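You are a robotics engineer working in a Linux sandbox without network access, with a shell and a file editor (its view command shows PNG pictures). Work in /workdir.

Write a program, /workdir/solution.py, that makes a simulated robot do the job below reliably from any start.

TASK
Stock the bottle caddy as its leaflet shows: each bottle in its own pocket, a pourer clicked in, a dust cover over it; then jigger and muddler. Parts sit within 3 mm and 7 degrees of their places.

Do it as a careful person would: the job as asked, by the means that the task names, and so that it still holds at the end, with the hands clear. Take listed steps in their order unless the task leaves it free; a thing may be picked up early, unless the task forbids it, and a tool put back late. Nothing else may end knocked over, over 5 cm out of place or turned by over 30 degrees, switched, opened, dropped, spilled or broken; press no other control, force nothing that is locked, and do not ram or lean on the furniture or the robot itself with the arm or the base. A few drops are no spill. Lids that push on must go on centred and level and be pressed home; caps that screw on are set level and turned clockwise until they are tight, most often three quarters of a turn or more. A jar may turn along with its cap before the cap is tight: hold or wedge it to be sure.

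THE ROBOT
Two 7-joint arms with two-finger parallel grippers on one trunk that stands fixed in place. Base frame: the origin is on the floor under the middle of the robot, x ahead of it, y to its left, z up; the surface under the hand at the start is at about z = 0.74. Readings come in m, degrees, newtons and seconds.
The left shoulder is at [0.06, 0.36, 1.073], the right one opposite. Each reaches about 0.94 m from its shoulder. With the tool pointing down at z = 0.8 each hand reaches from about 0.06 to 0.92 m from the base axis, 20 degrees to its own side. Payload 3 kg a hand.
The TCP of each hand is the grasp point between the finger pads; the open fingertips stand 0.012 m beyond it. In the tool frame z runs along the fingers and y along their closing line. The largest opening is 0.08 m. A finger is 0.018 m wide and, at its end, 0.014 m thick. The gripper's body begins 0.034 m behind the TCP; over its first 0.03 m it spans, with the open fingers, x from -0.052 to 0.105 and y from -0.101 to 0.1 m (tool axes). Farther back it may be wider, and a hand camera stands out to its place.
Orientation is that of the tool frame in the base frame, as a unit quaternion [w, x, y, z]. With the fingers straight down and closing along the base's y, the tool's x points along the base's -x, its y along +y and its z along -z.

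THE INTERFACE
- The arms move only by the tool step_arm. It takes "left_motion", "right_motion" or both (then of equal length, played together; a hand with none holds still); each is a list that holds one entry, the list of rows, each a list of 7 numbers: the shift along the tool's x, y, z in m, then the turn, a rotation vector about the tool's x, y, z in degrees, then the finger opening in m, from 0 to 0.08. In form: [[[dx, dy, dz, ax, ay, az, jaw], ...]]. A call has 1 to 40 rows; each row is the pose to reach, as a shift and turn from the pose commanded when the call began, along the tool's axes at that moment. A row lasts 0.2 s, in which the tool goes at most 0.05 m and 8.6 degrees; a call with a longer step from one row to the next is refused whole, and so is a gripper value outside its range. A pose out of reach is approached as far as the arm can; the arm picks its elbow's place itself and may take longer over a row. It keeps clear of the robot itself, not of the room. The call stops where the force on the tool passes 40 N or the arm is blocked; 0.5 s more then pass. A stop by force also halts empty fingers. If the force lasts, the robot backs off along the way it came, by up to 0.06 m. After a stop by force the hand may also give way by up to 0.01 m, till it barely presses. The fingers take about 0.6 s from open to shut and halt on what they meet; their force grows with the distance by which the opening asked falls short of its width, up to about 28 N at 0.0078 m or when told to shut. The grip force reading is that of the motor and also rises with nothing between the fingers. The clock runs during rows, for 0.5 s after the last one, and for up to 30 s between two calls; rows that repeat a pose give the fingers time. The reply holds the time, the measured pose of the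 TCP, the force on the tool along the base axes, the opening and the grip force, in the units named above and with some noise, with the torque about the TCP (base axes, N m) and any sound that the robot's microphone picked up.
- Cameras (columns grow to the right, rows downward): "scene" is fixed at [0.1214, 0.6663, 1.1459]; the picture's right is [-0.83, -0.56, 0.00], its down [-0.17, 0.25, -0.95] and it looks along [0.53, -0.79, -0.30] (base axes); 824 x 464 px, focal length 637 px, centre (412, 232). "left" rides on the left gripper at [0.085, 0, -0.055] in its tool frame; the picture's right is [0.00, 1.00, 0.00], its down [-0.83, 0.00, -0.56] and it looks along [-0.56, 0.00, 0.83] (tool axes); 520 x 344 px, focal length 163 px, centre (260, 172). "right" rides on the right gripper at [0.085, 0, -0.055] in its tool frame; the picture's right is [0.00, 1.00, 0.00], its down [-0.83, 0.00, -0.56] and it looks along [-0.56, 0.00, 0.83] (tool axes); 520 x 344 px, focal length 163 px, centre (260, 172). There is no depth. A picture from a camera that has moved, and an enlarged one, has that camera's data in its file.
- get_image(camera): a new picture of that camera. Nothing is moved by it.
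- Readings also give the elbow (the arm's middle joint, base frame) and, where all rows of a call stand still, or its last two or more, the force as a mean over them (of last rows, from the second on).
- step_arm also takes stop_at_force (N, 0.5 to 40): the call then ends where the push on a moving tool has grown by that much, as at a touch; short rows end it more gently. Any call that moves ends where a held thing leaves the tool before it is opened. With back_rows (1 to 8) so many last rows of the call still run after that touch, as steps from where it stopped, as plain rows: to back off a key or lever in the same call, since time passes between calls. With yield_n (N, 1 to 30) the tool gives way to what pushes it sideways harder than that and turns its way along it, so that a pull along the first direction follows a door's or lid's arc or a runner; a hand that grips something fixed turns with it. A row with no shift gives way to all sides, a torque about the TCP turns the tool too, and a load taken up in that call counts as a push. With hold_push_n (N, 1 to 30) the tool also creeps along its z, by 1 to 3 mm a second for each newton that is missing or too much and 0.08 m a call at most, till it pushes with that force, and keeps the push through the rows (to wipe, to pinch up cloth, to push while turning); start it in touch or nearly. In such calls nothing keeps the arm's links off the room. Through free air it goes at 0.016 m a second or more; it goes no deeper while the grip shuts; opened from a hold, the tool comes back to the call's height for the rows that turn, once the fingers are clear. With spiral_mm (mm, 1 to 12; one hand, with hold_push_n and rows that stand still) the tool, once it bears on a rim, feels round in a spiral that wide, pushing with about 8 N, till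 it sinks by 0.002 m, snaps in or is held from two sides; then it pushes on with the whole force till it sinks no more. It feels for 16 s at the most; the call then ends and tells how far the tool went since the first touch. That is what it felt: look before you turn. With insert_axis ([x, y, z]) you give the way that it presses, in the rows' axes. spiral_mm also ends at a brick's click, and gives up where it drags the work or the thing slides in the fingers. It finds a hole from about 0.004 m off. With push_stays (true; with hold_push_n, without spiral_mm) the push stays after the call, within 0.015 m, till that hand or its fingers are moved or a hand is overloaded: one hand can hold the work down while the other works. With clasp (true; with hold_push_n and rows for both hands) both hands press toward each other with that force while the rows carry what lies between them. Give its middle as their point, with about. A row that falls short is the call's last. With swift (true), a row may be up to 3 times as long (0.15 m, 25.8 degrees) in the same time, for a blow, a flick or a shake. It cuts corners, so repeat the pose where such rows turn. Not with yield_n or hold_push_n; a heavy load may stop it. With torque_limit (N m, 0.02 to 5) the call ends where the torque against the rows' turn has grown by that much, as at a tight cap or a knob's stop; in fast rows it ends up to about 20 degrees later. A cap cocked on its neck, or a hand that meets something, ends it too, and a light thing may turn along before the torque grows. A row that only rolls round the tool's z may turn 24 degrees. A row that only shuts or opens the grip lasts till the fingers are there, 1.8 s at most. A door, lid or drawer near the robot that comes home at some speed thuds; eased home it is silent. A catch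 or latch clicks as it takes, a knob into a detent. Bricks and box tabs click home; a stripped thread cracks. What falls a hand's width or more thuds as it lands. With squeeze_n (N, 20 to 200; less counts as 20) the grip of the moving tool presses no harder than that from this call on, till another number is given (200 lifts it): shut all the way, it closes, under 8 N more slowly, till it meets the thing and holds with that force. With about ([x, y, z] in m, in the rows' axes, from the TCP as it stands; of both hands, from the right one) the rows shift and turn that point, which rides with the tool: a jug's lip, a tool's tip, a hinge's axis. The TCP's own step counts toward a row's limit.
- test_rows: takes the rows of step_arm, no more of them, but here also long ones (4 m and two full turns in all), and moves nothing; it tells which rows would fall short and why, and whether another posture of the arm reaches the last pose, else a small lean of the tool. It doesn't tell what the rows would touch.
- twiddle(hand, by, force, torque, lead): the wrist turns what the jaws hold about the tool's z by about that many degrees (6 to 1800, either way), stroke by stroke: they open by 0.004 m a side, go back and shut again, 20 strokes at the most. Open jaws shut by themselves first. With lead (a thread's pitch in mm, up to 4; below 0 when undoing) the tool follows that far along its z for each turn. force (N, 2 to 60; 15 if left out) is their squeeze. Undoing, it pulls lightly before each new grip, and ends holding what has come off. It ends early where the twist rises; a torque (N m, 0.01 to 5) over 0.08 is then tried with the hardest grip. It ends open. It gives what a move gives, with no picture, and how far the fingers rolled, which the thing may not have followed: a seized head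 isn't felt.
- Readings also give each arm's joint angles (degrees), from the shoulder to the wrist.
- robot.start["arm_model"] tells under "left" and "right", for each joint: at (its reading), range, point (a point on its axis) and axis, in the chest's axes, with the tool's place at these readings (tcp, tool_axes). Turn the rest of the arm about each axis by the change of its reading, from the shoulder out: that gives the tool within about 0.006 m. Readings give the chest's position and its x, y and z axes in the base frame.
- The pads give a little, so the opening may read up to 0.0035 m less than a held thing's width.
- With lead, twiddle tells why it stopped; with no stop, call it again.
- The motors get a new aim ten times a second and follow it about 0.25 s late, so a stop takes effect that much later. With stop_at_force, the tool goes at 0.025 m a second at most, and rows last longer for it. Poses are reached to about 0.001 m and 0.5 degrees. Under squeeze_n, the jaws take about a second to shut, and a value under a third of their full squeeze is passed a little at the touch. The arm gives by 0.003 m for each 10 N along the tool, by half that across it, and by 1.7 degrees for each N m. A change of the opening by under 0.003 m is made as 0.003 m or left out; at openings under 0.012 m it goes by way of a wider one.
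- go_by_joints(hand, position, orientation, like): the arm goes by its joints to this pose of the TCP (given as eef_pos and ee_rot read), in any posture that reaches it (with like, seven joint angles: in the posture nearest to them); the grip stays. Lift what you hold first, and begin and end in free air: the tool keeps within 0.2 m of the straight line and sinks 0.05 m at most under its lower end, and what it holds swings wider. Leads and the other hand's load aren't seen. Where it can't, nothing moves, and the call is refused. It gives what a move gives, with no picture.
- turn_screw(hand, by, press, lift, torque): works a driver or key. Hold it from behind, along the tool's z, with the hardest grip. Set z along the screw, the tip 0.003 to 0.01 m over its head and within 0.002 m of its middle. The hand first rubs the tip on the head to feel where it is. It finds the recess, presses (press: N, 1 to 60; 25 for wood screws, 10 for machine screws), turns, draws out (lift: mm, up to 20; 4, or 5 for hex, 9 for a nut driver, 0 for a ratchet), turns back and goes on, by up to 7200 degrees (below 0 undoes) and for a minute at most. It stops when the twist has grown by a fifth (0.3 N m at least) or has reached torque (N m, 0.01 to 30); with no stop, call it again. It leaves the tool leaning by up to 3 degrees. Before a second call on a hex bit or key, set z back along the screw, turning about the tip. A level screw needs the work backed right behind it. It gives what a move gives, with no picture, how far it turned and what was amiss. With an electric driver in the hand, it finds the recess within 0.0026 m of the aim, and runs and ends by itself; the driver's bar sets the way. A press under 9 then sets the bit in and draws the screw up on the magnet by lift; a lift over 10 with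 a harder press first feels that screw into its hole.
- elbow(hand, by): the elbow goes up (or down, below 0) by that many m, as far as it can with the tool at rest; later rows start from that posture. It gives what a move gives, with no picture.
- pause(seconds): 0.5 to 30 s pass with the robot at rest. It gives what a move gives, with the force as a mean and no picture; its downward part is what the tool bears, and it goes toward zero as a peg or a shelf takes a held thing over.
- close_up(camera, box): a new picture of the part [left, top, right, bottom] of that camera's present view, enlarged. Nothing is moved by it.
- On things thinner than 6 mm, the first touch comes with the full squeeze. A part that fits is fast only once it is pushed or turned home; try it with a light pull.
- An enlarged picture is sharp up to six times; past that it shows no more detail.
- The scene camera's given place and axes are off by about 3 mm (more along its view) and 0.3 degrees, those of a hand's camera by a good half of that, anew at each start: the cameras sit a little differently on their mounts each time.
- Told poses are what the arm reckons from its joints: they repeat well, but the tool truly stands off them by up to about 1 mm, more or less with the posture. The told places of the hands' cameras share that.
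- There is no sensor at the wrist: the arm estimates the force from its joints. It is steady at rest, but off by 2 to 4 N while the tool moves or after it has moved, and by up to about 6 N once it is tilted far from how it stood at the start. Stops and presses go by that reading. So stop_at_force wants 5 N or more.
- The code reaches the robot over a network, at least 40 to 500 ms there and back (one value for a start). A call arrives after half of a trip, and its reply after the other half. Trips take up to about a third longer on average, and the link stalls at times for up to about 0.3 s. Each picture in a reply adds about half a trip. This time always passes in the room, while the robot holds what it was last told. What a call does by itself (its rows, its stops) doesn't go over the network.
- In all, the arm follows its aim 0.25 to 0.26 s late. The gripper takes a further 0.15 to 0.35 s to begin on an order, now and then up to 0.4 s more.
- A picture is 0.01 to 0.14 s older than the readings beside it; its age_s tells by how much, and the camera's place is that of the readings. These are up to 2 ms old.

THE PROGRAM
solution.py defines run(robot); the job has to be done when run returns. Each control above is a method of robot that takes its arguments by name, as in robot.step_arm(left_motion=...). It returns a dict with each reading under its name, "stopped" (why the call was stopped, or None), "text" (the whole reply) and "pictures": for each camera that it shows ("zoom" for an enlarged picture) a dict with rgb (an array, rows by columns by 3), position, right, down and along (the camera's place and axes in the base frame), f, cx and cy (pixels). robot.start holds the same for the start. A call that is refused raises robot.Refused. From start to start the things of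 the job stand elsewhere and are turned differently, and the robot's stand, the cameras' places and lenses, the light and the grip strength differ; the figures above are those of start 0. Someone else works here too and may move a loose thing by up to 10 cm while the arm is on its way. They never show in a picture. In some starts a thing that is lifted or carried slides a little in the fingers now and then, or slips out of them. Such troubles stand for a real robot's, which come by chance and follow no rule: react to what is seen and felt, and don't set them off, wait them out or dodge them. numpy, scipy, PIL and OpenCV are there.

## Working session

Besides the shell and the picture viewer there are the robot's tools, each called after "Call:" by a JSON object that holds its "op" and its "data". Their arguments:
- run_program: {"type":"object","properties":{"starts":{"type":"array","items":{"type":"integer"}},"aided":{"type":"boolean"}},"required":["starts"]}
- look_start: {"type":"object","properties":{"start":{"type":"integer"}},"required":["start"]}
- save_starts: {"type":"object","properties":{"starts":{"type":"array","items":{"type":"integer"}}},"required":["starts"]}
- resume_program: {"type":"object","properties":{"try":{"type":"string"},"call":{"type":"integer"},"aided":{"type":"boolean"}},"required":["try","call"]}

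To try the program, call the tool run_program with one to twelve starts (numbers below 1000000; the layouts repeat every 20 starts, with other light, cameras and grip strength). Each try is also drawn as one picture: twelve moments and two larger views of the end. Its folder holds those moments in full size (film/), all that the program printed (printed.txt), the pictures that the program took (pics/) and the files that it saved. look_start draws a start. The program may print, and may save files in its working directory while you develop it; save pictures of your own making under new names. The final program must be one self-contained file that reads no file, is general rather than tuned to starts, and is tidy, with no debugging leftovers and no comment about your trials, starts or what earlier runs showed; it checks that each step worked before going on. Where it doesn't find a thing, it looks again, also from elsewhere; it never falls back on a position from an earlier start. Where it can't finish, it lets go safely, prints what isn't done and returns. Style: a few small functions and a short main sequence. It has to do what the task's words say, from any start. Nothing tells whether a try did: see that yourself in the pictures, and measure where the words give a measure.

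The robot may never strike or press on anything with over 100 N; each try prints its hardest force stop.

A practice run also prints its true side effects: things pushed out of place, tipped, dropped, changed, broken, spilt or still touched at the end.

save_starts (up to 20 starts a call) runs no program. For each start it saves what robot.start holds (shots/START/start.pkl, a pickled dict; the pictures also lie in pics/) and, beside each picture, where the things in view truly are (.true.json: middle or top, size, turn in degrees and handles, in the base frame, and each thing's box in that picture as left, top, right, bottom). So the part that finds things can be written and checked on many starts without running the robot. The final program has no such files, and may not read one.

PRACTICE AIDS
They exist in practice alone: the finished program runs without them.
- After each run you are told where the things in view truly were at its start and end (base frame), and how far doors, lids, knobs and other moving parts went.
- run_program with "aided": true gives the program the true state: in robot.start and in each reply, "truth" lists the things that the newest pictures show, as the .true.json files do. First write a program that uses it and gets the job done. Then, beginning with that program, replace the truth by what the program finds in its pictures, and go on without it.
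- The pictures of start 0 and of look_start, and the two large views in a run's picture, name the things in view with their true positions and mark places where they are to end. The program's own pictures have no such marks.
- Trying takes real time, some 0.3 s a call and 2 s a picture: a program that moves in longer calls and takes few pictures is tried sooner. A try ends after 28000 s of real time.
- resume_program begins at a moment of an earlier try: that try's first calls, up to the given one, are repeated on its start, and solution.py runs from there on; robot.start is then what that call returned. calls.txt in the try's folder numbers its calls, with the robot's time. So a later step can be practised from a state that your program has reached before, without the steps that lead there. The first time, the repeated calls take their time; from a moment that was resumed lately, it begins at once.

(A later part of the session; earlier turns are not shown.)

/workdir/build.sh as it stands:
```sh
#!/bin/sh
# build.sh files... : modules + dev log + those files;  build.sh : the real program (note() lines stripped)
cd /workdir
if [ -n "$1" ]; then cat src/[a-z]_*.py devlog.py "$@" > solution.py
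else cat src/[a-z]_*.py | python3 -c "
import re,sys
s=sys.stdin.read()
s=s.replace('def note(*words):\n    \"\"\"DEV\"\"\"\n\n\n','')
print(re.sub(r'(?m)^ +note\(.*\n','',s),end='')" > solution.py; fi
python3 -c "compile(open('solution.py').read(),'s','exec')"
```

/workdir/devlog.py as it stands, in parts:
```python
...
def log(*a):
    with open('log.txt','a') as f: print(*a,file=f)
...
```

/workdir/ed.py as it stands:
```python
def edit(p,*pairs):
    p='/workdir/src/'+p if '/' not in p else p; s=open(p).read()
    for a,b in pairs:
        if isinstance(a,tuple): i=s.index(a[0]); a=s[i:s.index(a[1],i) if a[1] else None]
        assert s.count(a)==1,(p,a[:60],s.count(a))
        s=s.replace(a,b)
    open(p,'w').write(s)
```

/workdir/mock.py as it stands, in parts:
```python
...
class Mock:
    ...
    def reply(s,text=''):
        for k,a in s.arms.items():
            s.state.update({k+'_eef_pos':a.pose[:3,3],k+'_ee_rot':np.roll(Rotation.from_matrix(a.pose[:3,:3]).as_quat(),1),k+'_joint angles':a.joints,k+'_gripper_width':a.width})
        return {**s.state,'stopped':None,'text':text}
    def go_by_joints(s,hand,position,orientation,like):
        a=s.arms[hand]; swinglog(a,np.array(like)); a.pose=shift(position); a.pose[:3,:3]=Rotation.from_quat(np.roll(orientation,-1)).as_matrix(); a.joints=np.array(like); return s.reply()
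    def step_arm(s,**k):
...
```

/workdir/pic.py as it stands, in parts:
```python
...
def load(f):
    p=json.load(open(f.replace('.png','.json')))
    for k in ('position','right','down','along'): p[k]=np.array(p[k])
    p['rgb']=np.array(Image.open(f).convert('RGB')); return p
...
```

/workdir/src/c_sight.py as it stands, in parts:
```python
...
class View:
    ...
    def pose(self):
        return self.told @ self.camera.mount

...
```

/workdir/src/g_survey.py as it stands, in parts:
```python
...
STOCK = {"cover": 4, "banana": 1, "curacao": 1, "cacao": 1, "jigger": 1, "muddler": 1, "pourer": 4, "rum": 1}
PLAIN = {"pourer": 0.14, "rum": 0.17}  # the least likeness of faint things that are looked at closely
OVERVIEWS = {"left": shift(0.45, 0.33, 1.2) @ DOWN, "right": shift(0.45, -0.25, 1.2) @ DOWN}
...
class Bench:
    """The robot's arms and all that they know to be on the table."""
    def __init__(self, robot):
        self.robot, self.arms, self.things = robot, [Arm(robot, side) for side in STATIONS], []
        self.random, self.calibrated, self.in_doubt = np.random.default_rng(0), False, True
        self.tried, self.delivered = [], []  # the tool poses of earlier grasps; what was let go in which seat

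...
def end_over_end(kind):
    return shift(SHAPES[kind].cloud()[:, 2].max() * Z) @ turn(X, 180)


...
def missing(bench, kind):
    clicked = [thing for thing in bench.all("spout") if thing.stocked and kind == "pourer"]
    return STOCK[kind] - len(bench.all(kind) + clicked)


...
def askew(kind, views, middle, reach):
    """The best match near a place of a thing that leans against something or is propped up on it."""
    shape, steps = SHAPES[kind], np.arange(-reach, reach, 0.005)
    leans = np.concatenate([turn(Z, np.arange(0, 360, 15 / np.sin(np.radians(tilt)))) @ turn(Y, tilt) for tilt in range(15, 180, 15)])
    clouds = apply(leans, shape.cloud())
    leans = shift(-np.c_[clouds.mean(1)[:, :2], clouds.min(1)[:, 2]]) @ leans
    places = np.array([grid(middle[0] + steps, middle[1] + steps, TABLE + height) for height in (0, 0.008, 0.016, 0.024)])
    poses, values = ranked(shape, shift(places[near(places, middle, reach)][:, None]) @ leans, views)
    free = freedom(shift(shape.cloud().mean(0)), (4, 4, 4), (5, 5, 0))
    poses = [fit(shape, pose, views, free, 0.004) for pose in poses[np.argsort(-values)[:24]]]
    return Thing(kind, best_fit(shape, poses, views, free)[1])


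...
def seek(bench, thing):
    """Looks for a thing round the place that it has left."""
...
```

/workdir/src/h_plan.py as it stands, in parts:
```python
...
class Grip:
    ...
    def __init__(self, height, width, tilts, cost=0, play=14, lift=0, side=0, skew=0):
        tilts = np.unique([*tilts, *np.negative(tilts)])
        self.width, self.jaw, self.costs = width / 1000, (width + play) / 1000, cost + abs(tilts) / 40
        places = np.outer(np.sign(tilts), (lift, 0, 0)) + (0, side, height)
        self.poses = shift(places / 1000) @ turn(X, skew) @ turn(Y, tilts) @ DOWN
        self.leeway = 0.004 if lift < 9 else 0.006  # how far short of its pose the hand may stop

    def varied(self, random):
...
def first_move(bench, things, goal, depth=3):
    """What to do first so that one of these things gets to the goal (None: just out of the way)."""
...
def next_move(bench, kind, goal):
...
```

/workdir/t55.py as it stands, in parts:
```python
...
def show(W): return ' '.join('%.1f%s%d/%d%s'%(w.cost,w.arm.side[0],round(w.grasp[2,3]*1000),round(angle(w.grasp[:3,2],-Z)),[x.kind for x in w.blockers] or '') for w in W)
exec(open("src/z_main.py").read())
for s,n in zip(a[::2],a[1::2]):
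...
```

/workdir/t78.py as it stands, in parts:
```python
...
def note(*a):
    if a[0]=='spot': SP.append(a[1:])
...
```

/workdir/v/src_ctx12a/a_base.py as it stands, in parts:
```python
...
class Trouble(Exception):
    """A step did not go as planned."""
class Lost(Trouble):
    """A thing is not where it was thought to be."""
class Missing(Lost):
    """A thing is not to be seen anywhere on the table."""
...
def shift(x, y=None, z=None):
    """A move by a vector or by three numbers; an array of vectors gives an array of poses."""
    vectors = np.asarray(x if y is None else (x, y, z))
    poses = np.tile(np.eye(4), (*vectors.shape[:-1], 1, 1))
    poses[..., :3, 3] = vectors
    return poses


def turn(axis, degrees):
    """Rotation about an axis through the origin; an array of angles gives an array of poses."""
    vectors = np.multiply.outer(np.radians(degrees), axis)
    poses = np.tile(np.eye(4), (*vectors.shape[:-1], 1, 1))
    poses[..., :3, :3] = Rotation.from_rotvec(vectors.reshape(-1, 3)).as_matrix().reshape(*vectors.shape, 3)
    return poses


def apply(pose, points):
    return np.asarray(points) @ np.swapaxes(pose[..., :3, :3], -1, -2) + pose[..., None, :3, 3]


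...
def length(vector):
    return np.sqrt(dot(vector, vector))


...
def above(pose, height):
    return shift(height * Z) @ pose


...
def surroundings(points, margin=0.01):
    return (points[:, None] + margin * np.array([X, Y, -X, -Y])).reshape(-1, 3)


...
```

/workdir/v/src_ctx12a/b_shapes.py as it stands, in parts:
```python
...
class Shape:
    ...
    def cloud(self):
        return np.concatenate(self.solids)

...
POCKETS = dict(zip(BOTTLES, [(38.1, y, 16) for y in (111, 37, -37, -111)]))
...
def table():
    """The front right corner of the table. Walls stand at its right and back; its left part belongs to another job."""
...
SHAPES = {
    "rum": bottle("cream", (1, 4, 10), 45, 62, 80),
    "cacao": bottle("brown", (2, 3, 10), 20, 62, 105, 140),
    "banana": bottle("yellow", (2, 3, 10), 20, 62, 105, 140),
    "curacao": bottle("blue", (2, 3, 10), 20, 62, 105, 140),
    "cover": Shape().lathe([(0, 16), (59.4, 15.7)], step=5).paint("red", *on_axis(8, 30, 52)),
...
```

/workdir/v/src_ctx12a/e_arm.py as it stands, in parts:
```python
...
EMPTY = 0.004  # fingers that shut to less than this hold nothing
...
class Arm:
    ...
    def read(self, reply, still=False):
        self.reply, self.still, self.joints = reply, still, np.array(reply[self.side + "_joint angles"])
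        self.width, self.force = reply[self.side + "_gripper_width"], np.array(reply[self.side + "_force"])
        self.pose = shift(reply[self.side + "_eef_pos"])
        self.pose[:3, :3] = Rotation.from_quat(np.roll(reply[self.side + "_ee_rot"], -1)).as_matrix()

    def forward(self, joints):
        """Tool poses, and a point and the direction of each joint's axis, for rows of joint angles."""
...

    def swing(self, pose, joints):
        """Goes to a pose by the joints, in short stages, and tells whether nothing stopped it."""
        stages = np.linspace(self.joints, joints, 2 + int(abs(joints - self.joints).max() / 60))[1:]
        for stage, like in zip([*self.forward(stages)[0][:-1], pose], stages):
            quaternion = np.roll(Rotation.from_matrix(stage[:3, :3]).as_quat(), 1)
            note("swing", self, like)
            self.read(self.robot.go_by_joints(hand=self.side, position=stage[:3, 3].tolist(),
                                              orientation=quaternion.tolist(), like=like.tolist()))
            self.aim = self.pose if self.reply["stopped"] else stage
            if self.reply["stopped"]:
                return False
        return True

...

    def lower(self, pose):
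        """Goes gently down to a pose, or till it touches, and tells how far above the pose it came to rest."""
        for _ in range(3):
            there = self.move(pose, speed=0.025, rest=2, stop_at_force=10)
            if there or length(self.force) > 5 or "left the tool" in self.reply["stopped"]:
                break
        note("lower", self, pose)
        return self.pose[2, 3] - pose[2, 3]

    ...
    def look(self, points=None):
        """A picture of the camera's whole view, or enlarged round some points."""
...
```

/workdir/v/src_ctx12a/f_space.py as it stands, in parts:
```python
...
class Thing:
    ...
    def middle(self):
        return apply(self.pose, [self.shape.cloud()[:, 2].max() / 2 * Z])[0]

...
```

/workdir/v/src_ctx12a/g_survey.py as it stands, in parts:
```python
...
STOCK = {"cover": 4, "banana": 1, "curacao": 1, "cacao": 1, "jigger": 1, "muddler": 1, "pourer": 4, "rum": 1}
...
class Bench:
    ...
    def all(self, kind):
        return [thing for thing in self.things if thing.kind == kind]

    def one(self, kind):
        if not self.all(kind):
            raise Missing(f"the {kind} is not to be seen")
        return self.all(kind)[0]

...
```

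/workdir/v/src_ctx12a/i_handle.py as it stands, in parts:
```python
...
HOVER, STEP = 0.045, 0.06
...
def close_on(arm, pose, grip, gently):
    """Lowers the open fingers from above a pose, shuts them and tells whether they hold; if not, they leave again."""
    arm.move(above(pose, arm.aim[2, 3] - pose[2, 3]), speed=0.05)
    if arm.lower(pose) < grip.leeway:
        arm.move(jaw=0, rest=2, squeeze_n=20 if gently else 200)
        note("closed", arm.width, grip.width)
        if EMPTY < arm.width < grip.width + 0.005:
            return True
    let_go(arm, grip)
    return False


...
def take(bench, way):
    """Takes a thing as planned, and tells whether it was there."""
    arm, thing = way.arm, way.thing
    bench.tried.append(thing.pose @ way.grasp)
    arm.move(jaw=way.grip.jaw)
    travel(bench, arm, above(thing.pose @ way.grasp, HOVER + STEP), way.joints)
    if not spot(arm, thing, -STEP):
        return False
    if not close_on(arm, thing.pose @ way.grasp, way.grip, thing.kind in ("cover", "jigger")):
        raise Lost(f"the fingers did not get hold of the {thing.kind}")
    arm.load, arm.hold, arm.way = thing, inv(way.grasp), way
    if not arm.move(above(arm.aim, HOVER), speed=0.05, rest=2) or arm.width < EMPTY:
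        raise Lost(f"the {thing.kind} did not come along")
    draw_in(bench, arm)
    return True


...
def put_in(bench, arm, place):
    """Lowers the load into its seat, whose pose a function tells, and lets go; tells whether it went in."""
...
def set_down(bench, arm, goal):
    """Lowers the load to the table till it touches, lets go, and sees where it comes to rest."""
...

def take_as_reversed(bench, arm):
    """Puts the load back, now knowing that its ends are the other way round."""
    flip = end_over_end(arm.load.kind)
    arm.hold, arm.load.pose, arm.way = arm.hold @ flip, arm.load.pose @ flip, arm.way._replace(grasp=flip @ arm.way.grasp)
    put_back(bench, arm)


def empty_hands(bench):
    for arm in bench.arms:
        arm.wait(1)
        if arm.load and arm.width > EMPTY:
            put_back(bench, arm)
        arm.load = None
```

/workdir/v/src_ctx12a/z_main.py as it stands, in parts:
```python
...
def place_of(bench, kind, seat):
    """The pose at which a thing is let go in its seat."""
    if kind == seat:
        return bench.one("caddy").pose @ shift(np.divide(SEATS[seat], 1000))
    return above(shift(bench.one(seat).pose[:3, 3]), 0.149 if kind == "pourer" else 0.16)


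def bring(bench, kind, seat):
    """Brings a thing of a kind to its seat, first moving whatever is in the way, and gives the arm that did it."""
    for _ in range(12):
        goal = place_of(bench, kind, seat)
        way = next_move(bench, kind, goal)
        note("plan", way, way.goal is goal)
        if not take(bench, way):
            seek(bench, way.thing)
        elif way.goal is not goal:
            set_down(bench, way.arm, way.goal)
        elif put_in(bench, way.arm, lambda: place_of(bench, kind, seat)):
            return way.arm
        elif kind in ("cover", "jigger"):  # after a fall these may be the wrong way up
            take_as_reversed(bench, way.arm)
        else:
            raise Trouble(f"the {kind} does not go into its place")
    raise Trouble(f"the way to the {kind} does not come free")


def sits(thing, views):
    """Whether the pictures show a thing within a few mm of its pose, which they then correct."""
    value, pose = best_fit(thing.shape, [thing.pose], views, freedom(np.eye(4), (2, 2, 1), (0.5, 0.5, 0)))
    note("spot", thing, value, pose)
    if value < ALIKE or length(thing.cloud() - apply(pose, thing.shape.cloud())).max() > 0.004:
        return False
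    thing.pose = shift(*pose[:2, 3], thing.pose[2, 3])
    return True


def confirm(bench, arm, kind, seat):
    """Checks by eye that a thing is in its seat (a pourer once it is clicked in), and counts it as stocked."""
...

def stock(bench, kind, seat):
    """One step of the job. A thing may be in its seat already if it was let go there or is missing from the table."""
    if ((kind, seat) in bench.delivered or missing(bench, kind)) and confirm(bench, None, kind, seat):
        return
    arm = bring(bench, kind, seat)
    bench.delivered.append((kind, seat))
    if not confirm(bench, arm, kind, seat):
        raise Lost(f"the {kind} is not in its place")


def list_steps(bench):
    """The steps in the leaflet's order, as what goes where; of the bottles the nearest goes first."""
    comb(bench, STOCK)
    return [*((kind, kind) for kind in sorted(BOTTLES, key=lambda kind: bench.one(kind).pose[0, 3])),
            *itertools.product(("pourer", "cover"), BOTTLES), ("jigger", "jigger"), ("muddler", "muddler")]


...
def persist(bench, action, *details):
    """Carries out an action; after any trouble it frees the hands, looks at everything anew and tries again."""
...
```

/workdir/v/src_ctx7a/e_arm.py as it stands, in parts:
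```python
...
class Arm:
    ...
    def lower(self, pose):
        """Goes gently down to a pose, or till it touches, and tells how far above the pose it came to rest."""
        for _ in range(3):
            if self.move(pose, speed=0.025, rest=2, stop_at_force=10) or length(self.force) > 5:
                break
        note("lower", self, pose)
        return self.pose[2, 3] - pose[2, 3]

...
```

```bash
cd /workdir; cat > /tmp/e.py <<'E'
from ed import edit
edit('g_survey.py',('''    shape, steps = SHAPES[kind], np.arange(-reach, reach, 0.005)
    leans = np.concatenate([turn(Z, np.arange(0, 360, 15 / np.sin(np.radians(tilt)))) @ turn(Y, tilt) for tilt in range(15, 180, 15)])
''','''    shape, steps = SHAPES[kind], np.arange(-reach, reach, 0.005)
    tilts = range(60, 121, 15) if kind == "pourer" else range(15, 180, 15)
    leans = np.concatenate([turn(Z, np.arange(0, 360, 15 / np.sin(np.radians(tilt)))) @ turn(Y, tilt) for tilt in tilts])
'''),('"pourer": 0.14, "rum"','"pourer": 0.145, "rum"'),
("# the tool poses of earlier grasps; what was let go in which seat","# the tool poses of earlier grasps; what was lowered into which seat"))
edit('h_plan.py',('''        self.leeway = 0.004 if lift < 9 else 0.006  # how far short of its pose the hand may stop
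''','''        self.sink = 0.0007 * max(0, lift - 5)  # a leaning hand can go this much lower as its fingers shut
'''))
edit('i_handle.py',('''    if arm.lower(pose) < grip.leeway:
        arm.move(jaw=0, rest=2,''','''    if arm.lower(pose) < 0.004 + grip.sink / 2:
        arm.move(above(arm.aim, -grip.sink), jaw=0, rest=2,'''),
('''    if not arm.move(above(arm.aim, HOVER), speed=0.05, rest=2) or arm.width < EMPTY:
        raise Lost(f"the {thing.kind} did not come along")
''','''    if not arm.move(above(arm.aim, HOVER), speed=0.05, rest=2):
        raise Trouble(f"the {thing.kind} does not come along")
'''),
(('def take_as_reversed(','def empty_hands'),'''def take_as_reversed(arm):
    """Notes that the ends of the load are the other way round."""
    flip = end_over_end(arm.load.kind)
    arm.hold, arm.load.pose, arm.way = arm.hold @ flip, arm.load.pose @ flip, arm.way._replace(grasp=flip @ arm.way.grasp)


'''))
edit('e_arm.py',(('    def swing(self','    def lower(self'),'''    def arrive(self, reply, pose):
        """Takes in the reply to a move, checks that the load is still held, and tells whether nothing stopped the move."""
        self.read(reply)
        self.aim = self.pose if reply["stopped"] else pose
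        if self.load and not self.jaw and (self.width < EMPTY or "left the tool" in (reply["stopped"] or "")):
            raise Lost(f"the {self.load.kind} has slipped out of the fingers")
        return not reply["stopped"]

    def swing(self, pose, joints):
        """Goes to a pose by the joints, in short stages, and tells whether nothing stopped it."""
        stages = np.linspace(self.joints, joints, 2 + int(abs(joints - self.joints).max() / 60))[1:]
        for stage, like in zip([*self.forward(stages)[0][:-1], pose], stages):
            quaternion = np.roll(Rotation.from_matrix(stage[:3, :3]).as_quat(), 1)
            note("swing", self, like)
            if not self.arrive(self.robot.go_by_joints(hand=self.side, position=stage[:3, 3].tolist(),
                                                       orientation=quaternion.tolist(), like=like.tolist()), stage):
                return False
        return True

    def move(self, pose=None, jaw=None, speed=0.1, rest=0, **options):
        """Goes straight to a pose and tells whether nothing stopped it."""
        pose, self.jaw = self.aim if pose is None else pose, self.jaw if jaw is None else jaw
        step = inv(self.aim) @ pose
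        step = np.r_[step[:3, 3], Rotation.from_matrix(step[:3, :3]).as_rotvec(degrees=True)]
        count = int(np.clip(np.ceil(max(length(step[:3]) / speed / 0.2, length(step[3:]) / 7)), 1, 40 - rest))
        rows = [[*(step * min(k / count, 1)).tolist(), self.jaw] for k in range(1, count + rest + 1)]
        return self.arrive(self.robot.step_arm(**{self.side + "_motion": [rows]}, **options), pose)

'''),
('''            there = self.move(pose, speed=0.025, rest=2, stop_at_force=10)
            if there or length(self.force) > 5 or "left the tool" in self.reply["stopped"]:
''','''            if self.move(pose, speed=0.025, rest=2, stop_at_force=10) or length(self.force) > 5:
'''))
edit('z_main.py',(('def bring(','def sits'),'''def fetch(bench, kind, seat):
    """Takes a thing of a kind so that it can go to its seat, first moving whatever is in the way; gives the arm that holds it."""
    for _ in range(12):
        goal = place_of(bench, kind, seat)
        way = next_move(bench, kind, goal)
        note("plan", way, way.goal is goal)
        if not take(bench, way):
            seek(bench, way.thing)
        elif way.goal is goal:
            return way.arm
        else:
            set_down(bench, way.arm, way.goal)
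    raise Trouble(f"the way to the {kind} does not come free")


'''),
(('def stock(','def list_steps'),'''def stock(bench, kind, seat):
    """One step of the job. A thing may be in its seat already if one was lowered there or is missing from the table."""
    if ((kind, seat) in bench.delivered or missing(bench, kind)) and confirm(bench, None, kind, seat):
        return
    arm = fetch(bench, kind, seat)
    went_in = put_in(bench, arm, lambda: place_of(bench, kind, seat))
    bench.delivered.append((kind, seat))
    if not went_in and kind in ("cover", "jigger"):  # after a fall these may be the wrong way up
        take_as_reversed(arm)
    if not went_in or not confirm(bench, arm, kind, seat):
        raise Trouble(f"the {kind} has not gone into its place")


'''))
E
PYTHONPATH=. python3 /tmp/e.py; grep -n "Lost" src/*.py
```

```text
src/a_base.py:24:class Lost(Trouble):
src/a_base.py:28:class Missing(Lost):
src/e_arm.py:113:            raise Lost(f"the {self.load.kind} has slipped out of the fingers")
src/g_survey.py:277:        raise Lost(f"the {thing.kind} is gone")
src/h_plan.py:169:        raise Lost(f"no way to take the {things[0].kind}")
src/i_handle.py:49:        raise Lost("the caddy is not where it was")
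src/i_handle.py:95:        raise Lost(f"the fingers did not get hold of the {thing.kind}")
```

```bash
cd /workdir; cat > /tmp/e.py <<'E'
from ed import edit
edit('a_base.py',(('class Lost(','class Missing'),''),('Missing(Lost)','Missing(Trouble)'))
E
PYTHONPATH=. python3 /tmp/e.py; sed -i 's/raise Lost(/raise Trouble(/' src/*.py
cat > probe7.py <<'E'
# dev probe: only shifts the farthest pourer
def _run(robot):
    b=Bench(robot); persist(b,list_steps)
    b.things+=[Thing('rum',b.one('caddy').pose@shift(np.divide(p,1000)),stocked=True) for p in POCKETS.values()]; STOCK['rum']+=4
    for k in range(5):
        p=max(b.all('pourer'),key=lambda t:t.middle()[0]-t.middle()[1]*.3)
        try:
            way=first_move(b,[p],None); note('plan',way,False); log('   sink',way.grip.sink)
            if not take(b,way): seek(b,way.thing); continue
            if way.thing is p: way.arm.look(surroundings(apply(way.arm.pose@way.arm.hold,p.shape.cloud())))
            set_down(b,way.arm,way.goal)
            if way.thing is p: log('DONE'); break
        except Trouble as t:
            note('trouble',t); break
E
./build.sh devrun.py probe7.py
```

```text
(no output)
```

Call:
{"op": "run_program", "data": {"starts": [341,361,381,401,348,355], "aided": true}}

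```text
start 341: the program ran to its end; ended at 252 s after 153 calls; force stops 0; side effects: none; picture: runs/046_start341/film.png
truly, at the start (base frame, m): bottle caddy middle [0.792, -0.16, 0.765], turned -90.0 degrees; white rum bottle middle [0.925, 0.165, 0.82], turned -104.0 degrees; dust cover middle [0.662, -0.06, 0.77], turned 165.0 degrees; cacao liqueur bottle middle [0.724, 0.059, 0.82], turned -50.0 degrees; dust cover middle [0.677, -0.147, 0.77], turned 56.0 degrees; banana liqueur bottle middle [0.595, 0.128, 0.82], turned -84.0 degrees; dust cover middle [0.627, -0.413, 0.77], turned 4.0 degrees; blue curacao bottle middle [0.62, 0.054, 0.82], turned 180.0 degrees; dust cover middle [0.598, -0.16, 0.77], turned -88.0 degrees; brass jigger middle [0.611, -0.326, 0.777], turned 26.0 degrees; beech muddler middle [0.851, -0.435, 0.817], turned -88.0 degrees; pourer middle [0.872, -0.529, 0.752], turned 85.0 degrees; pourer middle [0.664, -0.501, 0.752], turned -56.0 degrees; pourer middle [0.942, -0.412, 0.752], turned -158.0 degrees; pourer middle [0.684, -0.289, 0.752], turned -109.0 degrees; cream charger middle [0.66, 0.28, 0.782], turned -90.0 degrees
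truly, at the end (base frame, m): bottle caddy middle [0.792, -0.16, 0.765], turned -90.0 degrees; white rum bottle middle [0.925, 0.165, 0.82], turned -104.0 degrees; dust cover middle [0.662, -0.06, 0.77], turned 165.0 degrees; cacao liqueur bottle middle [0.724, 0.059, 0.82], turned -50.0 degrees; dust cover middle [0.677, -0.147, 0.77], turned 56.0 degrees; banana liqueur bottle middle [0.595, 0.128, 0.82], turned -84.0 degrees; dust cover middle [0.627, -0.413, 0.77], turned 4.0 degrees; blue curacao bottle middle [0.62, 0.054, 0.82], turned 180.0 degrees; dust cover middle [0.598, -0.16, 0.77], turned -88.0 degrees; brass jigger middle [0.611, -0.326, 0.777], turned 26.0 degrees; beech muddler middle [0.79, 0.162, 0.808], turned -44.0 degrees; pourer middle [0.872, -0.529, 0.752], turned 85.0 degrees; pourer middle [0.664, -0.501, 0.752], turned -56.0 degrees; pourer middle [0.616, -0.077, 0.752], turned 83.0 degrees; pourer middle [0.684, -0.289, 0.752], turned -109.0 degrees; caddy leaflet middle [0.99, -0.148, 0.873], turned -87.0 degrees

start 361: the program ran to its end; ended at 366 s after 194 calls; force stops 0; side effects: none; picture: runs/046_start361/film.png
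truly, at the start (base frame, m): bottle caddy middle [0.792, -0.16, 0.765], turned -90.0 degrees; white rum bottle middle [0.925, 0.164, 0.82], turned -104.0 degrees; dust cover middle [0.662, -0.061, 0.77], turned 165.0 degrees; cacao liqueur bottle middle [0.724, 0.059, 0.82], turned -50.0 degrees; dust cover middle [0.677, -0.147, 0.77], turned 56.0 degrees; banana liqueur bottle middle [0.595, 0.128, 0.82], turned -84.0 degrees; dust cover middle [0.627, -0.413, 0.77], turned 4.0 degrees; blue curacao bottle middle [0.62, 0.054, 0.82], turned 180.0 degrees; dust cover middle [0.598, -0.16, 0.77], turned -88.0 degrees; brass jigger middle [0.611, -0.326, 0.777], turned 26.0 degrees; beech muddler middle [0.851, -0.435, 0.817], turned -88.0 degrees; pourer middle [0.872, -0.53, 0.752], turned 85.0 degrees; pourer middle [0.664, -0.501, 0.752], turned -56.0 degrees; pourer middle [0.941, -0.413, 0.752], turned -158.0 degrees; pourer middle [0.684, -0.29, 0.752], turned -109.0 degrees; cream charger middle [0.66, 0.28, 0.782], turned -90.0 degrees
truly, at the end (base frame, m): bottle caddy middle [0.792, -0.16, 0.765], turned -90.0 degrees; white rum bottle middle [0.925, 0.164, 0.82], turned -104.0 degrees; dust cover middle [0.662, -0.061, 0.77], turned 165.0 degrees; cacao liqueur bottle middle [0.724, 0.059, 0.82], turned -50.0 degrees; dust cover middle [0.677, -0.147, 0.77], turned 56.0 degrees; banana liqueur bottle middle [0.595, 0.128, 0.82], turned -84.0 degrees; dust cover middle [0.627, -0.413, 0.77], turned 4.0 degrees; blue curacao bottle middle [0.62, 0.054, 0.82], turned 180.0 degrees; dust cover middle [0.598, -0.16, 0.77], turned -88.0 degrees; brass jigger middle [0.611, -0.326, 0.777], turned 26.0 degrees; beech muddler middle [0.731, 0.162,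 0.808], turned -59.0 degrees; pourer middle [0.643, 0.002, 0.753], turned 179.0 degrees; pourer middle [0.664, -0.501, 0.752], turned -56.0 degrees; pourer middle [0.896, -0.466, 0.753], turned 5.0 degrees; pourer middle [0.684, -0.29, 0.752], turned -109.0 degrees; cream charger middle [0.66, 0.28, 0.782], turned -90.0 degrees

start 381: the program ran to its end; ended at 299 s after 146 calls; force stops 0; side effects: none; picture: runs/046_start381/film.png
truly, at the start (base frame, m): bottle caddy middle [0.792, -0.16, 0.765], turned -90.0 degrees; white rum bottle middle [0.925, 0.164, 0.82], turned -104.0 degrees; dust cover middle [0.662, -0.061, 0.77], turned 165.0 degrees; cacao liqueur bottle middle [0.724, 0.059, 0.82], turned -50.0 degrees; dust cover middle [0.677, -0.147, 0.77], turned 56.0 degrees; banana liqueur bottle middle [0.595, 0.128, 0.82], turned -84.0 degrees; dust cover middle [0.627, -0.413, 0.77], turned 4.0 degrees; blue curacao bottle middle [0.62, 0.054, 0.82], turned 180.0 degrees; dust cover middle [0.598, -0.16, 0.77], turned -88.0 degrees; brass jigger middle [0.611, -0.326, 0.777], turned 26.0 degrees; beech muddler middle [0.851, -0.435, 0.817], turned -88.0 degrees; pourer middle [0.872, -0.53, 0.752], turned 85.0 degrees; pourer middle [0.664, -0.501, 0.752], turned -56.0 degrees; pourer middle [0.941, -0.413, 0.752], turned -158.0 degrees; pourer middle [0.684, -0.29, 0.752], turned -109.0 degrees; cream charger middle [0.66, 0.28, 0.782], turned -90.0 degrees
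truly, at the end (base frame, m): bottle caddy middle [0.792, -0.16, 0.765], turned -90.0 degrees; white rum bottle middle [0.925, 0.164, 0.82], turned -104.0 degrees; dust cover middle [0.662, -0.061, 0.77], turned 165.0 degrees; cacao liqueur bottle middle [0.724, 0.059, 0.82], turned -50.0 degrees; dust cover middle [0.677, -0.147, 0.77], turned 56.0 degrees; banana liqueur bottle middle [0.595, 0.128, 0.82], turned -84.0 degrees; dust cover middle [0.627, -0.413, 0.77], turned 4.0 degrees; blue curacao bottle middle [0.62, 0.054, 0.82], turned 180.0 degrees; dust cover middle [0.598, -0.16, 0.77], turned -88.0 degrees; brass jigger middle [0.611, -0.326, 0.777], turned 26.0 degrees; beech muddler middle [0.733, 0.162, 0.808], turned -43.0 degrees; pourer middle [0.872, -0.53, 0.752], turned 85.0 degrees; pourer middle [0.664, -0.501, 0.752], turned -56.0 degrees; pourer middle [0.613, -0.106, 0.752], turned -97.0 degrees; pourer middle [0.684, -0.29, 0.752], turned -109.0 degrees; cream charger middle [0.66, 0.28, 0.782], turned -90.0 degrees

start 401: the program ran to its end; ended at 264 s after 137 calls; force stops 0; side effects: none; picture: runs/046_start401/film.png
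truly, at the start (base frame, m): bottle caddy middle [0.792, -0.16, 0.765], turned -90.0 degrees; white rum bottle middle [0.925, 0.165, 0.82], turned -104.0 degrees; dust cover middle [0.662, -0.06, 0.77], turned 165.0 degrees; cacao liqueur bottle middle [0.724, 0.059, 0.82], turned -50.0 degrees; dust cover middle [0.677, -0.147, 0.77], turned 56.0 degrees; banana liqueur bottle middle [0.595, 0.128, 0.82], turned -84.0 degrees; dust cover middle [0.627, -0.413, 0.77], turned 4.0 degrees; blue curacao bottle middle [0.62, 0.054, 0.82], turned 180.0 degrees; dust cover middle [0.598, -0.16, 0.77], turned -88.0 degrees; brass jigger middle [0.611, -0.326, 0.777], turned 26.0 degrees; beech muddler middle [0.851, -0.435, 0.817], turned -88.0 degrees; pourer middle [0.872, -0.529, 0.752], turned 85.0 degrees; pourer middle [0.664, -0.501, 0.752], turned -56.0 degrees; pourer middle [0.942, -0.412, 0.752], turned -158.0 degrees; pourer middle [0.684, -0.289, 0.752], turned -109.0 degrees; red nozzle middle [0.64, 0.51, 0.751], turned -90.0 degrees
truly, at the end (base frame, m): bottle caddy middle [0.792, -0.16, 0.765], turned -90.0 degrees; white rum bottle middle [0.925, 0.165, 0.82], turned -104.0 degrees; dust cover middle [0.662, -0.06, 0.77], turned 165.0 degrees; cacao liqueur bottle middle [0.724, 0.059, 0.82], turned -50.0 degrees; dust cover middle [0.677, -0.147, 0.77], turned 56.0 degrees; banana liqueur bottle middle [0.595, 0.128, 0.82], turned -84.0 degrees; dust cover middle [0.627, -0.413, 0.77], turned 4.0 degrees; blue curacao bottle middle [0.62, 0.054, 0.82], turned 180.0 degrees; dust cover middle [0.598, -0.16, 0.77], turned -88.0 degrees; brass jigger middle [0.611, -0.326, 0.777], turned 26.0 degrees; beech muddler middle [0.732, 0.16, 0.808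], turned -44.0 degrees; pourer middle [0.872, -0.529, 0.752], turned 85.0 degrees; pourer middle [0.664, -0.501, 0.752], turned -56.0 degrees; pourer middle [0.614, -0.105, 0.752], turned -97.0 degrees; pourer middle [0.684, -0.289, 0.752], turned -109.0 degrees; cream charger middle [0.66, 0.28, 0.782], turned -90.0 degrees

start 348: the program ran to its end; ended at 199 s after 129 calls; force stops 0; side effects: none; picture: runs/046_start348/film.png
truly, at the start (base frame, m): bottle caddy middle [0.803, -0.162, 0.765], turned -89.0 degrees; white rum bottle middle [0.968, 0.2, 0.82], turned -168.0 degrees; dust cover middle [0.67, -0.026, 0.77], turned 104.0 degrees; cacao liqueur bottle middle [0.709, 0.193, 0.82], turned -52.0 degrees; dust cover middle [0.639, -0.392, 0.77], turned -2.0 degrees; banana liqueur bottle middle [0.661, -0.138, 0.82], turned 10.0 degrees; dust cover middle [0.656, -0.511, 0.77], turned 76.0 degrees; blue curacao bottle middle [0.726, 0.054, 0.82], turned -152.0 degrees; dust cover middle [0.932, -0.444, 0.77], turned -141.0 degrees; brass jigger middle [0.607, 0.111, 0.777], turned -164.0 degrees; beech muddler middle [0.825, -0.41, 0.817], turned -97.0 degrees; pourer middle [0.625, -0.228, 0.752], turned 92.0 degrees; pourer middle [0.657, -0.483, 0.752], turned -95.0 degrees; pourer middle [0.836, -0.366, 0.762], turned -149.0 degrees; pourer middle [0.808, -0.513, 0.752], turned 66.0 degrees; cream charger middle [0.66, 0.28, 0.782], turned -90.0 degrees
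truly, at the end (base frame, m): bottle caddy middle [0.803, -0.162, 0.765], turned -89.0 degrees; white rum bottle middle [0.968, 0.2, 0.82], turned -168.0 degrees; dust cover middle [0.67, -0.026, 0.77], turned 104.0 degrees; cacao liqueur bottle middle [0.709, 0.193, 0.82], turned -52.0 degrees; dust cover middle [0.639, -0.392, 0.77], turned -2.0 degrees; banana liqueur bottle middle [0.661, -0.138, 0.82], turned 10.0 degrees; dust cover middle [0.656, -0.511, 0.77], turned 76.0 degrees; blue curacao bottle middle [0.726, 0.054, 0.82], turned -152.0 degrees; dust cover middle [0.932, -0.444, 0.77], turned -141.0 degrees; brass jigger middle [0.607, 0.111, 0.777], turned -164.0 degrees; beech muddler middle [0.825, -0.41, 0.817], turned -97.0 degrees; pourer middle [0.625, -0.228, 0.752], turned 92.0 degrees; pourer middle [0.657, -0.483, 0.752], turned -95.0 degrees; pourer middle [0.835, -0.364, 0.762], turned 121.0 degrees; pourer middle [0.615, 0.045, 0.753], turned 0.0 degrees; cream charger middle [0.66, 0.28, 0.782], turned -90.0 degrees

start 355: the program ran to its end; ended at 238 s after 129 calls; force stops 0; side effects: none; picture: runs/046_start355/film.png
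truly, at the start (base frame, m): bottle caddy middle [0.551, -0.126, 0.765], turned -89.0 degrees; white rum bottle middle [0.664, 0.238, 0.82], turned 108.0 degrees; dust cover middle [0.349, 0.013, 0.77], turned 176.0 degrees; cacao liqueur bottle middle [0.365, 0.196, 0.82], turned 84.0 degrees; dust cover middle [0.399, -0.166, 0.77], turned -9.0 degrees; banana liqueur bottle middle [0.519, 0.192, 0.82], turned 160.0 degrees; dust cover middle [0.355, -0.266, 0.77], turned -42.0 degrees; blue curacao bottle middle [0.418, 0.081, 0.82], turned -124.0 degrees; dust cover middle [0.38, -0.419, 0.77], turned -125.0 degrees; brass jigger middle [0.413, -0.08, 0.777], turned -19.0 degrees; beech muddler middle [0.604, -0.365, 0.817], turned -93.0 degrees; pourer middle [0.654, -0.349, 0.752], turned 0.0 degrees; pourer middle [0.526, -0.385, 0.762], turned -109.0 degrees; pourer middle [0.676, -0.395, 0.752], turned 139.0 degrees; pourer middle [0.431, -0.244, 0.752], turned 53.0 degrees; pourer drying block middle [0.544, -0.363, 0.76], turned -93.0 degrees
truly, at the end (base frame, m): bottle caddy middle [0.551, -0.126, 0.765], turned -89.0 degrees; white rum bottle middle [0.664, 0.238, 0.82], turned 108.0 degrees; dust cover middle [0.349, 0.013, 0.77], turned 176.0 degrees; cacao liqueur bottle middle [0.365, 0.196, 0.82], turned 84.0 degrees; dust cover middle [0.399, -0.166, 0.77], turned -9.0 degrees; banana liqueur bottle middle [0.519, 0.192, 0.82], turned 160.0 degrees; dust cover middle [0.355, -0.266, 0.77], turned -42.0 degrees; blue curacao bottle middle [0.418, 0.081, 0.82], turned -124.0 degrees; brass jigger middle [0.413, -0.08, 0.777], turned -19.0 degrees; beech muddler middle [0.604, -0.365, 0.817], turned -93.0 degrees; pourer middle [0.654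, -0.349, 0.752], turned 0.0 degrees; pourer middle [0.526, -0.385, 0.762], turned -109.0 degrees; pourer middle [0.58, 0.109, 0.752], turned -144.0 degrees; pourer middle [0.431, -0.244, 0.752], turned 53.0 degrees; cream charger middle [0.53, 0.33, 0.782], turned -90.0 degrees; cream charger middle [0.49, 0.33, 0.782], turned -90.0 degrees
```

```bash
cd /workdir; for d in runs/046*; do echo $d; sed -n '/^#/,$p' $d/log.txt | tr -s ' ' | tr '\n' '|' | cut -c1-900; echo; done
```

```text
runs/046_start341
#83 t84 SHIFT>0.79,0.16 muddler [ 0.851 -0.435] right cost16.7 w22 tilt45| sink 0.00315| spot 0.43 e[0.5 -0.5 0.5] tilt0.0/0| closed 19.9/22| draw in| MOVED 102 banana liqueur bottle [0.597 0.129 0.82 ] by 2 tilt 1| MOVED 104 banana liqueur bottle [0.599 0.13 0.821] by 2 tilt 3| lower 6.0 F [ 2. 2. -2.] stop| MOVED 106 beech muddler [0.79 0.162 0.808] by 600 tilt 0| spot 0.51 e[-0.1 0.0 -0.5] tilt0.0/0|#111 t167 SHIFT>0.57,-0.10 pourer [ 0.907 -0.426] right cost19.1 w19 tilt22| sink 0.00315| spot 0.25 e[-1.6 -1.5 0.6] tilt90.0/90 yaw-159/-158| MOVED 125 pourer [ 0.942 -0.414 0.753] by 2 tilt 89| closed 16.0/19| draw in| MOVED 135 pourer [ 0.616 -0.077 0.752] by 18 tilt 90| spot 0.08 e[-2.6 -11.0 -1.3] tilt106.0/90 yaw-173/83| see pourer 0.24 MB 545|DONE|END calls 153 clock 250.7 real 371 MB 545|

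runs/046_start348
#82 t86 SHIFT>0.65,0.01 pourer [ 0.823 -0.477] right cost17.8 w39++ tilt7| sink 0.00315| spot 0.24 e[0.6 1.1 0.3] tilt90.0/90 yaw-114/66| MOVED 98 pourer [ 0.835 -0.364 0.762] by 2 tilt 90| closed 36.3/39| draw in| MOVED 111 pourer [0.613 0.045 0.753] by 39 tilt 90| MOVED 113 pourer [0.615 0.045 0.753] by 2 tilt 90| spot 0.02 e[26.7 -4.5 0.1] tilt82.0/90 yaw86/0| see pourer 0.2 MB 547|DONE|END calls 129 clock 197.8 real 338 MB 547|

runs/046_start355
#98 t162 SHIFT>0.61,0.09 pourer [ 0.647 -0.368] right cost10.3 w29 tilt15| sink 0.0| spot 0.28 e[-0.3 1.6 0.5] tilt90.0/90 yaw-41/139| MOVED 113 pourer [ 0.673 -0.394 0.753] by 3 tilt 91| closed 25.0/29| draw in| spot 0.22 e[-1.4 0.2 0.8] tilt90.0/90 yaw-53/-144|DONE|END calls 129 clock 237.9 real 320 MB 549|

runs/046_start361
#95 t143 SHIFT>0.73,0.16 muddler [ 0.851 -0.436] right cost4.9 w22 tilt45| sink 0.0| spot 0.42 e[0.8 -1.2 0.5] tilt0.0/0| closed 21.2/22| draw in| MOVED 114 beech muddler [0.731 0.162 0.808] by 609 tilt 0| spot 0.50 e[2.0 -0.5 -0.5] tilt0.0/0|#119 t215 SHIFT>0.58,-0.10 pourer [ 0.907 -0.427] right cost21.2 w30 tilt25| sink 0.00315| MOVED 130 pourer [ 0.896 -0.466 0.753] by 68 tilt 90| spot 0.12 e[44.3 52.6 -0.7] tilt90.0/90 yaw-158/5| see pourer 0.17 MB 546|#148 t270 SHIFT>0.67,-0.04 pourer [ 0.875 -0.492] right cost16.6 w25++ tilt15| sink 0.00315| spot 0.29 e[0.2 0.7 1.2] tilt90.0/90 yaw85/85| closed 23.7/25| draw in [ 0. 61. 40.]| MOVED 175 pourer [0.664 0.002 0.753] by 8 tilt 90| MOVED 176 pourer [0.644 0.002 0.753] by 20 tilt 90| MOVED 179 pourer [0.642 0.002 0.753] by 2 tilt 90| spot 0.03 e[26.1 -11.1 -2.3] tilt106.0/90 yaw-96/179| see pourer 0.19 MB 546|DONE|END calls 194 clock 364

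runs/046_start381
#94 t151 SHIFT>0.73,0.16 muddler [ 0.851 -0.435] right cost4.9 w22 tilt45| sink 0.0| spot 0.34 e[-1.1 1.1 0.5] tilt0.0/0| MOVED 106 beech muddler [ 0.85 -0.436 0.818] by 2 tilt 0| closed 20.5/22| draw in| MOVED 113 beech muddler [0.733 0.162 0.808] by 609 tilt 0| spot 0.38 e[-1.4 0.2 -0.5] tilt0.0/0|#118 t223 SHIFT>0.57,-0.10 pourer [ 0.906 -0.426] right cost19.3 w19 tilt22| sink 0.00315| spot 0.23 e[-1.2 0.1 0.4] tilt90.0/90 yaw22/-158| MOVED 131 pourer [ 0.942 -0.414 0.753] by 2 tilt 89| closed 15.7/19| draw in| spot 0.25 e[-2.9 0.5 0.7] tilt90.0/90 yaw-7/-97|DONE|END calls 146 clock 298.7 real 393 MB 544|

runs/046_start401
#83 t96 SHIFT>0.73,0.16 muddler [ 0.851 -0.435] right cost4.9 w22 tilt45| sink 0.0| spot 0.34 e[-0.9 0.5 0.5] tilt0.0/0| closed 21.4/22| draw in| MOVED 104 beech muddler [0.732 0.16 0.808] by 607 tilt 0| spot 0.35 e[-0.1 -0.2 -0.5] tilt0.0/0|#109 t186 SHIFT>0.57,-0.10 pourer [ 0.906 -0.426] right cost18.8 w19 tilt22| sink 0.00315| spot 0.23 e[-1.6 -1.1 0.5] tilt90.0/90 yaw21/-158| MOVED 122 pourer [ 0.944 -0.414 0.753] by 3 tilt 88| closed 16.1/19| draw in| spot 0.23 e[-1.6 -0.5 0.8] tilt90.0/90 yaw-8/-97|DONE|END calls 137 clock 263.2 real 378 MB 553|
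```

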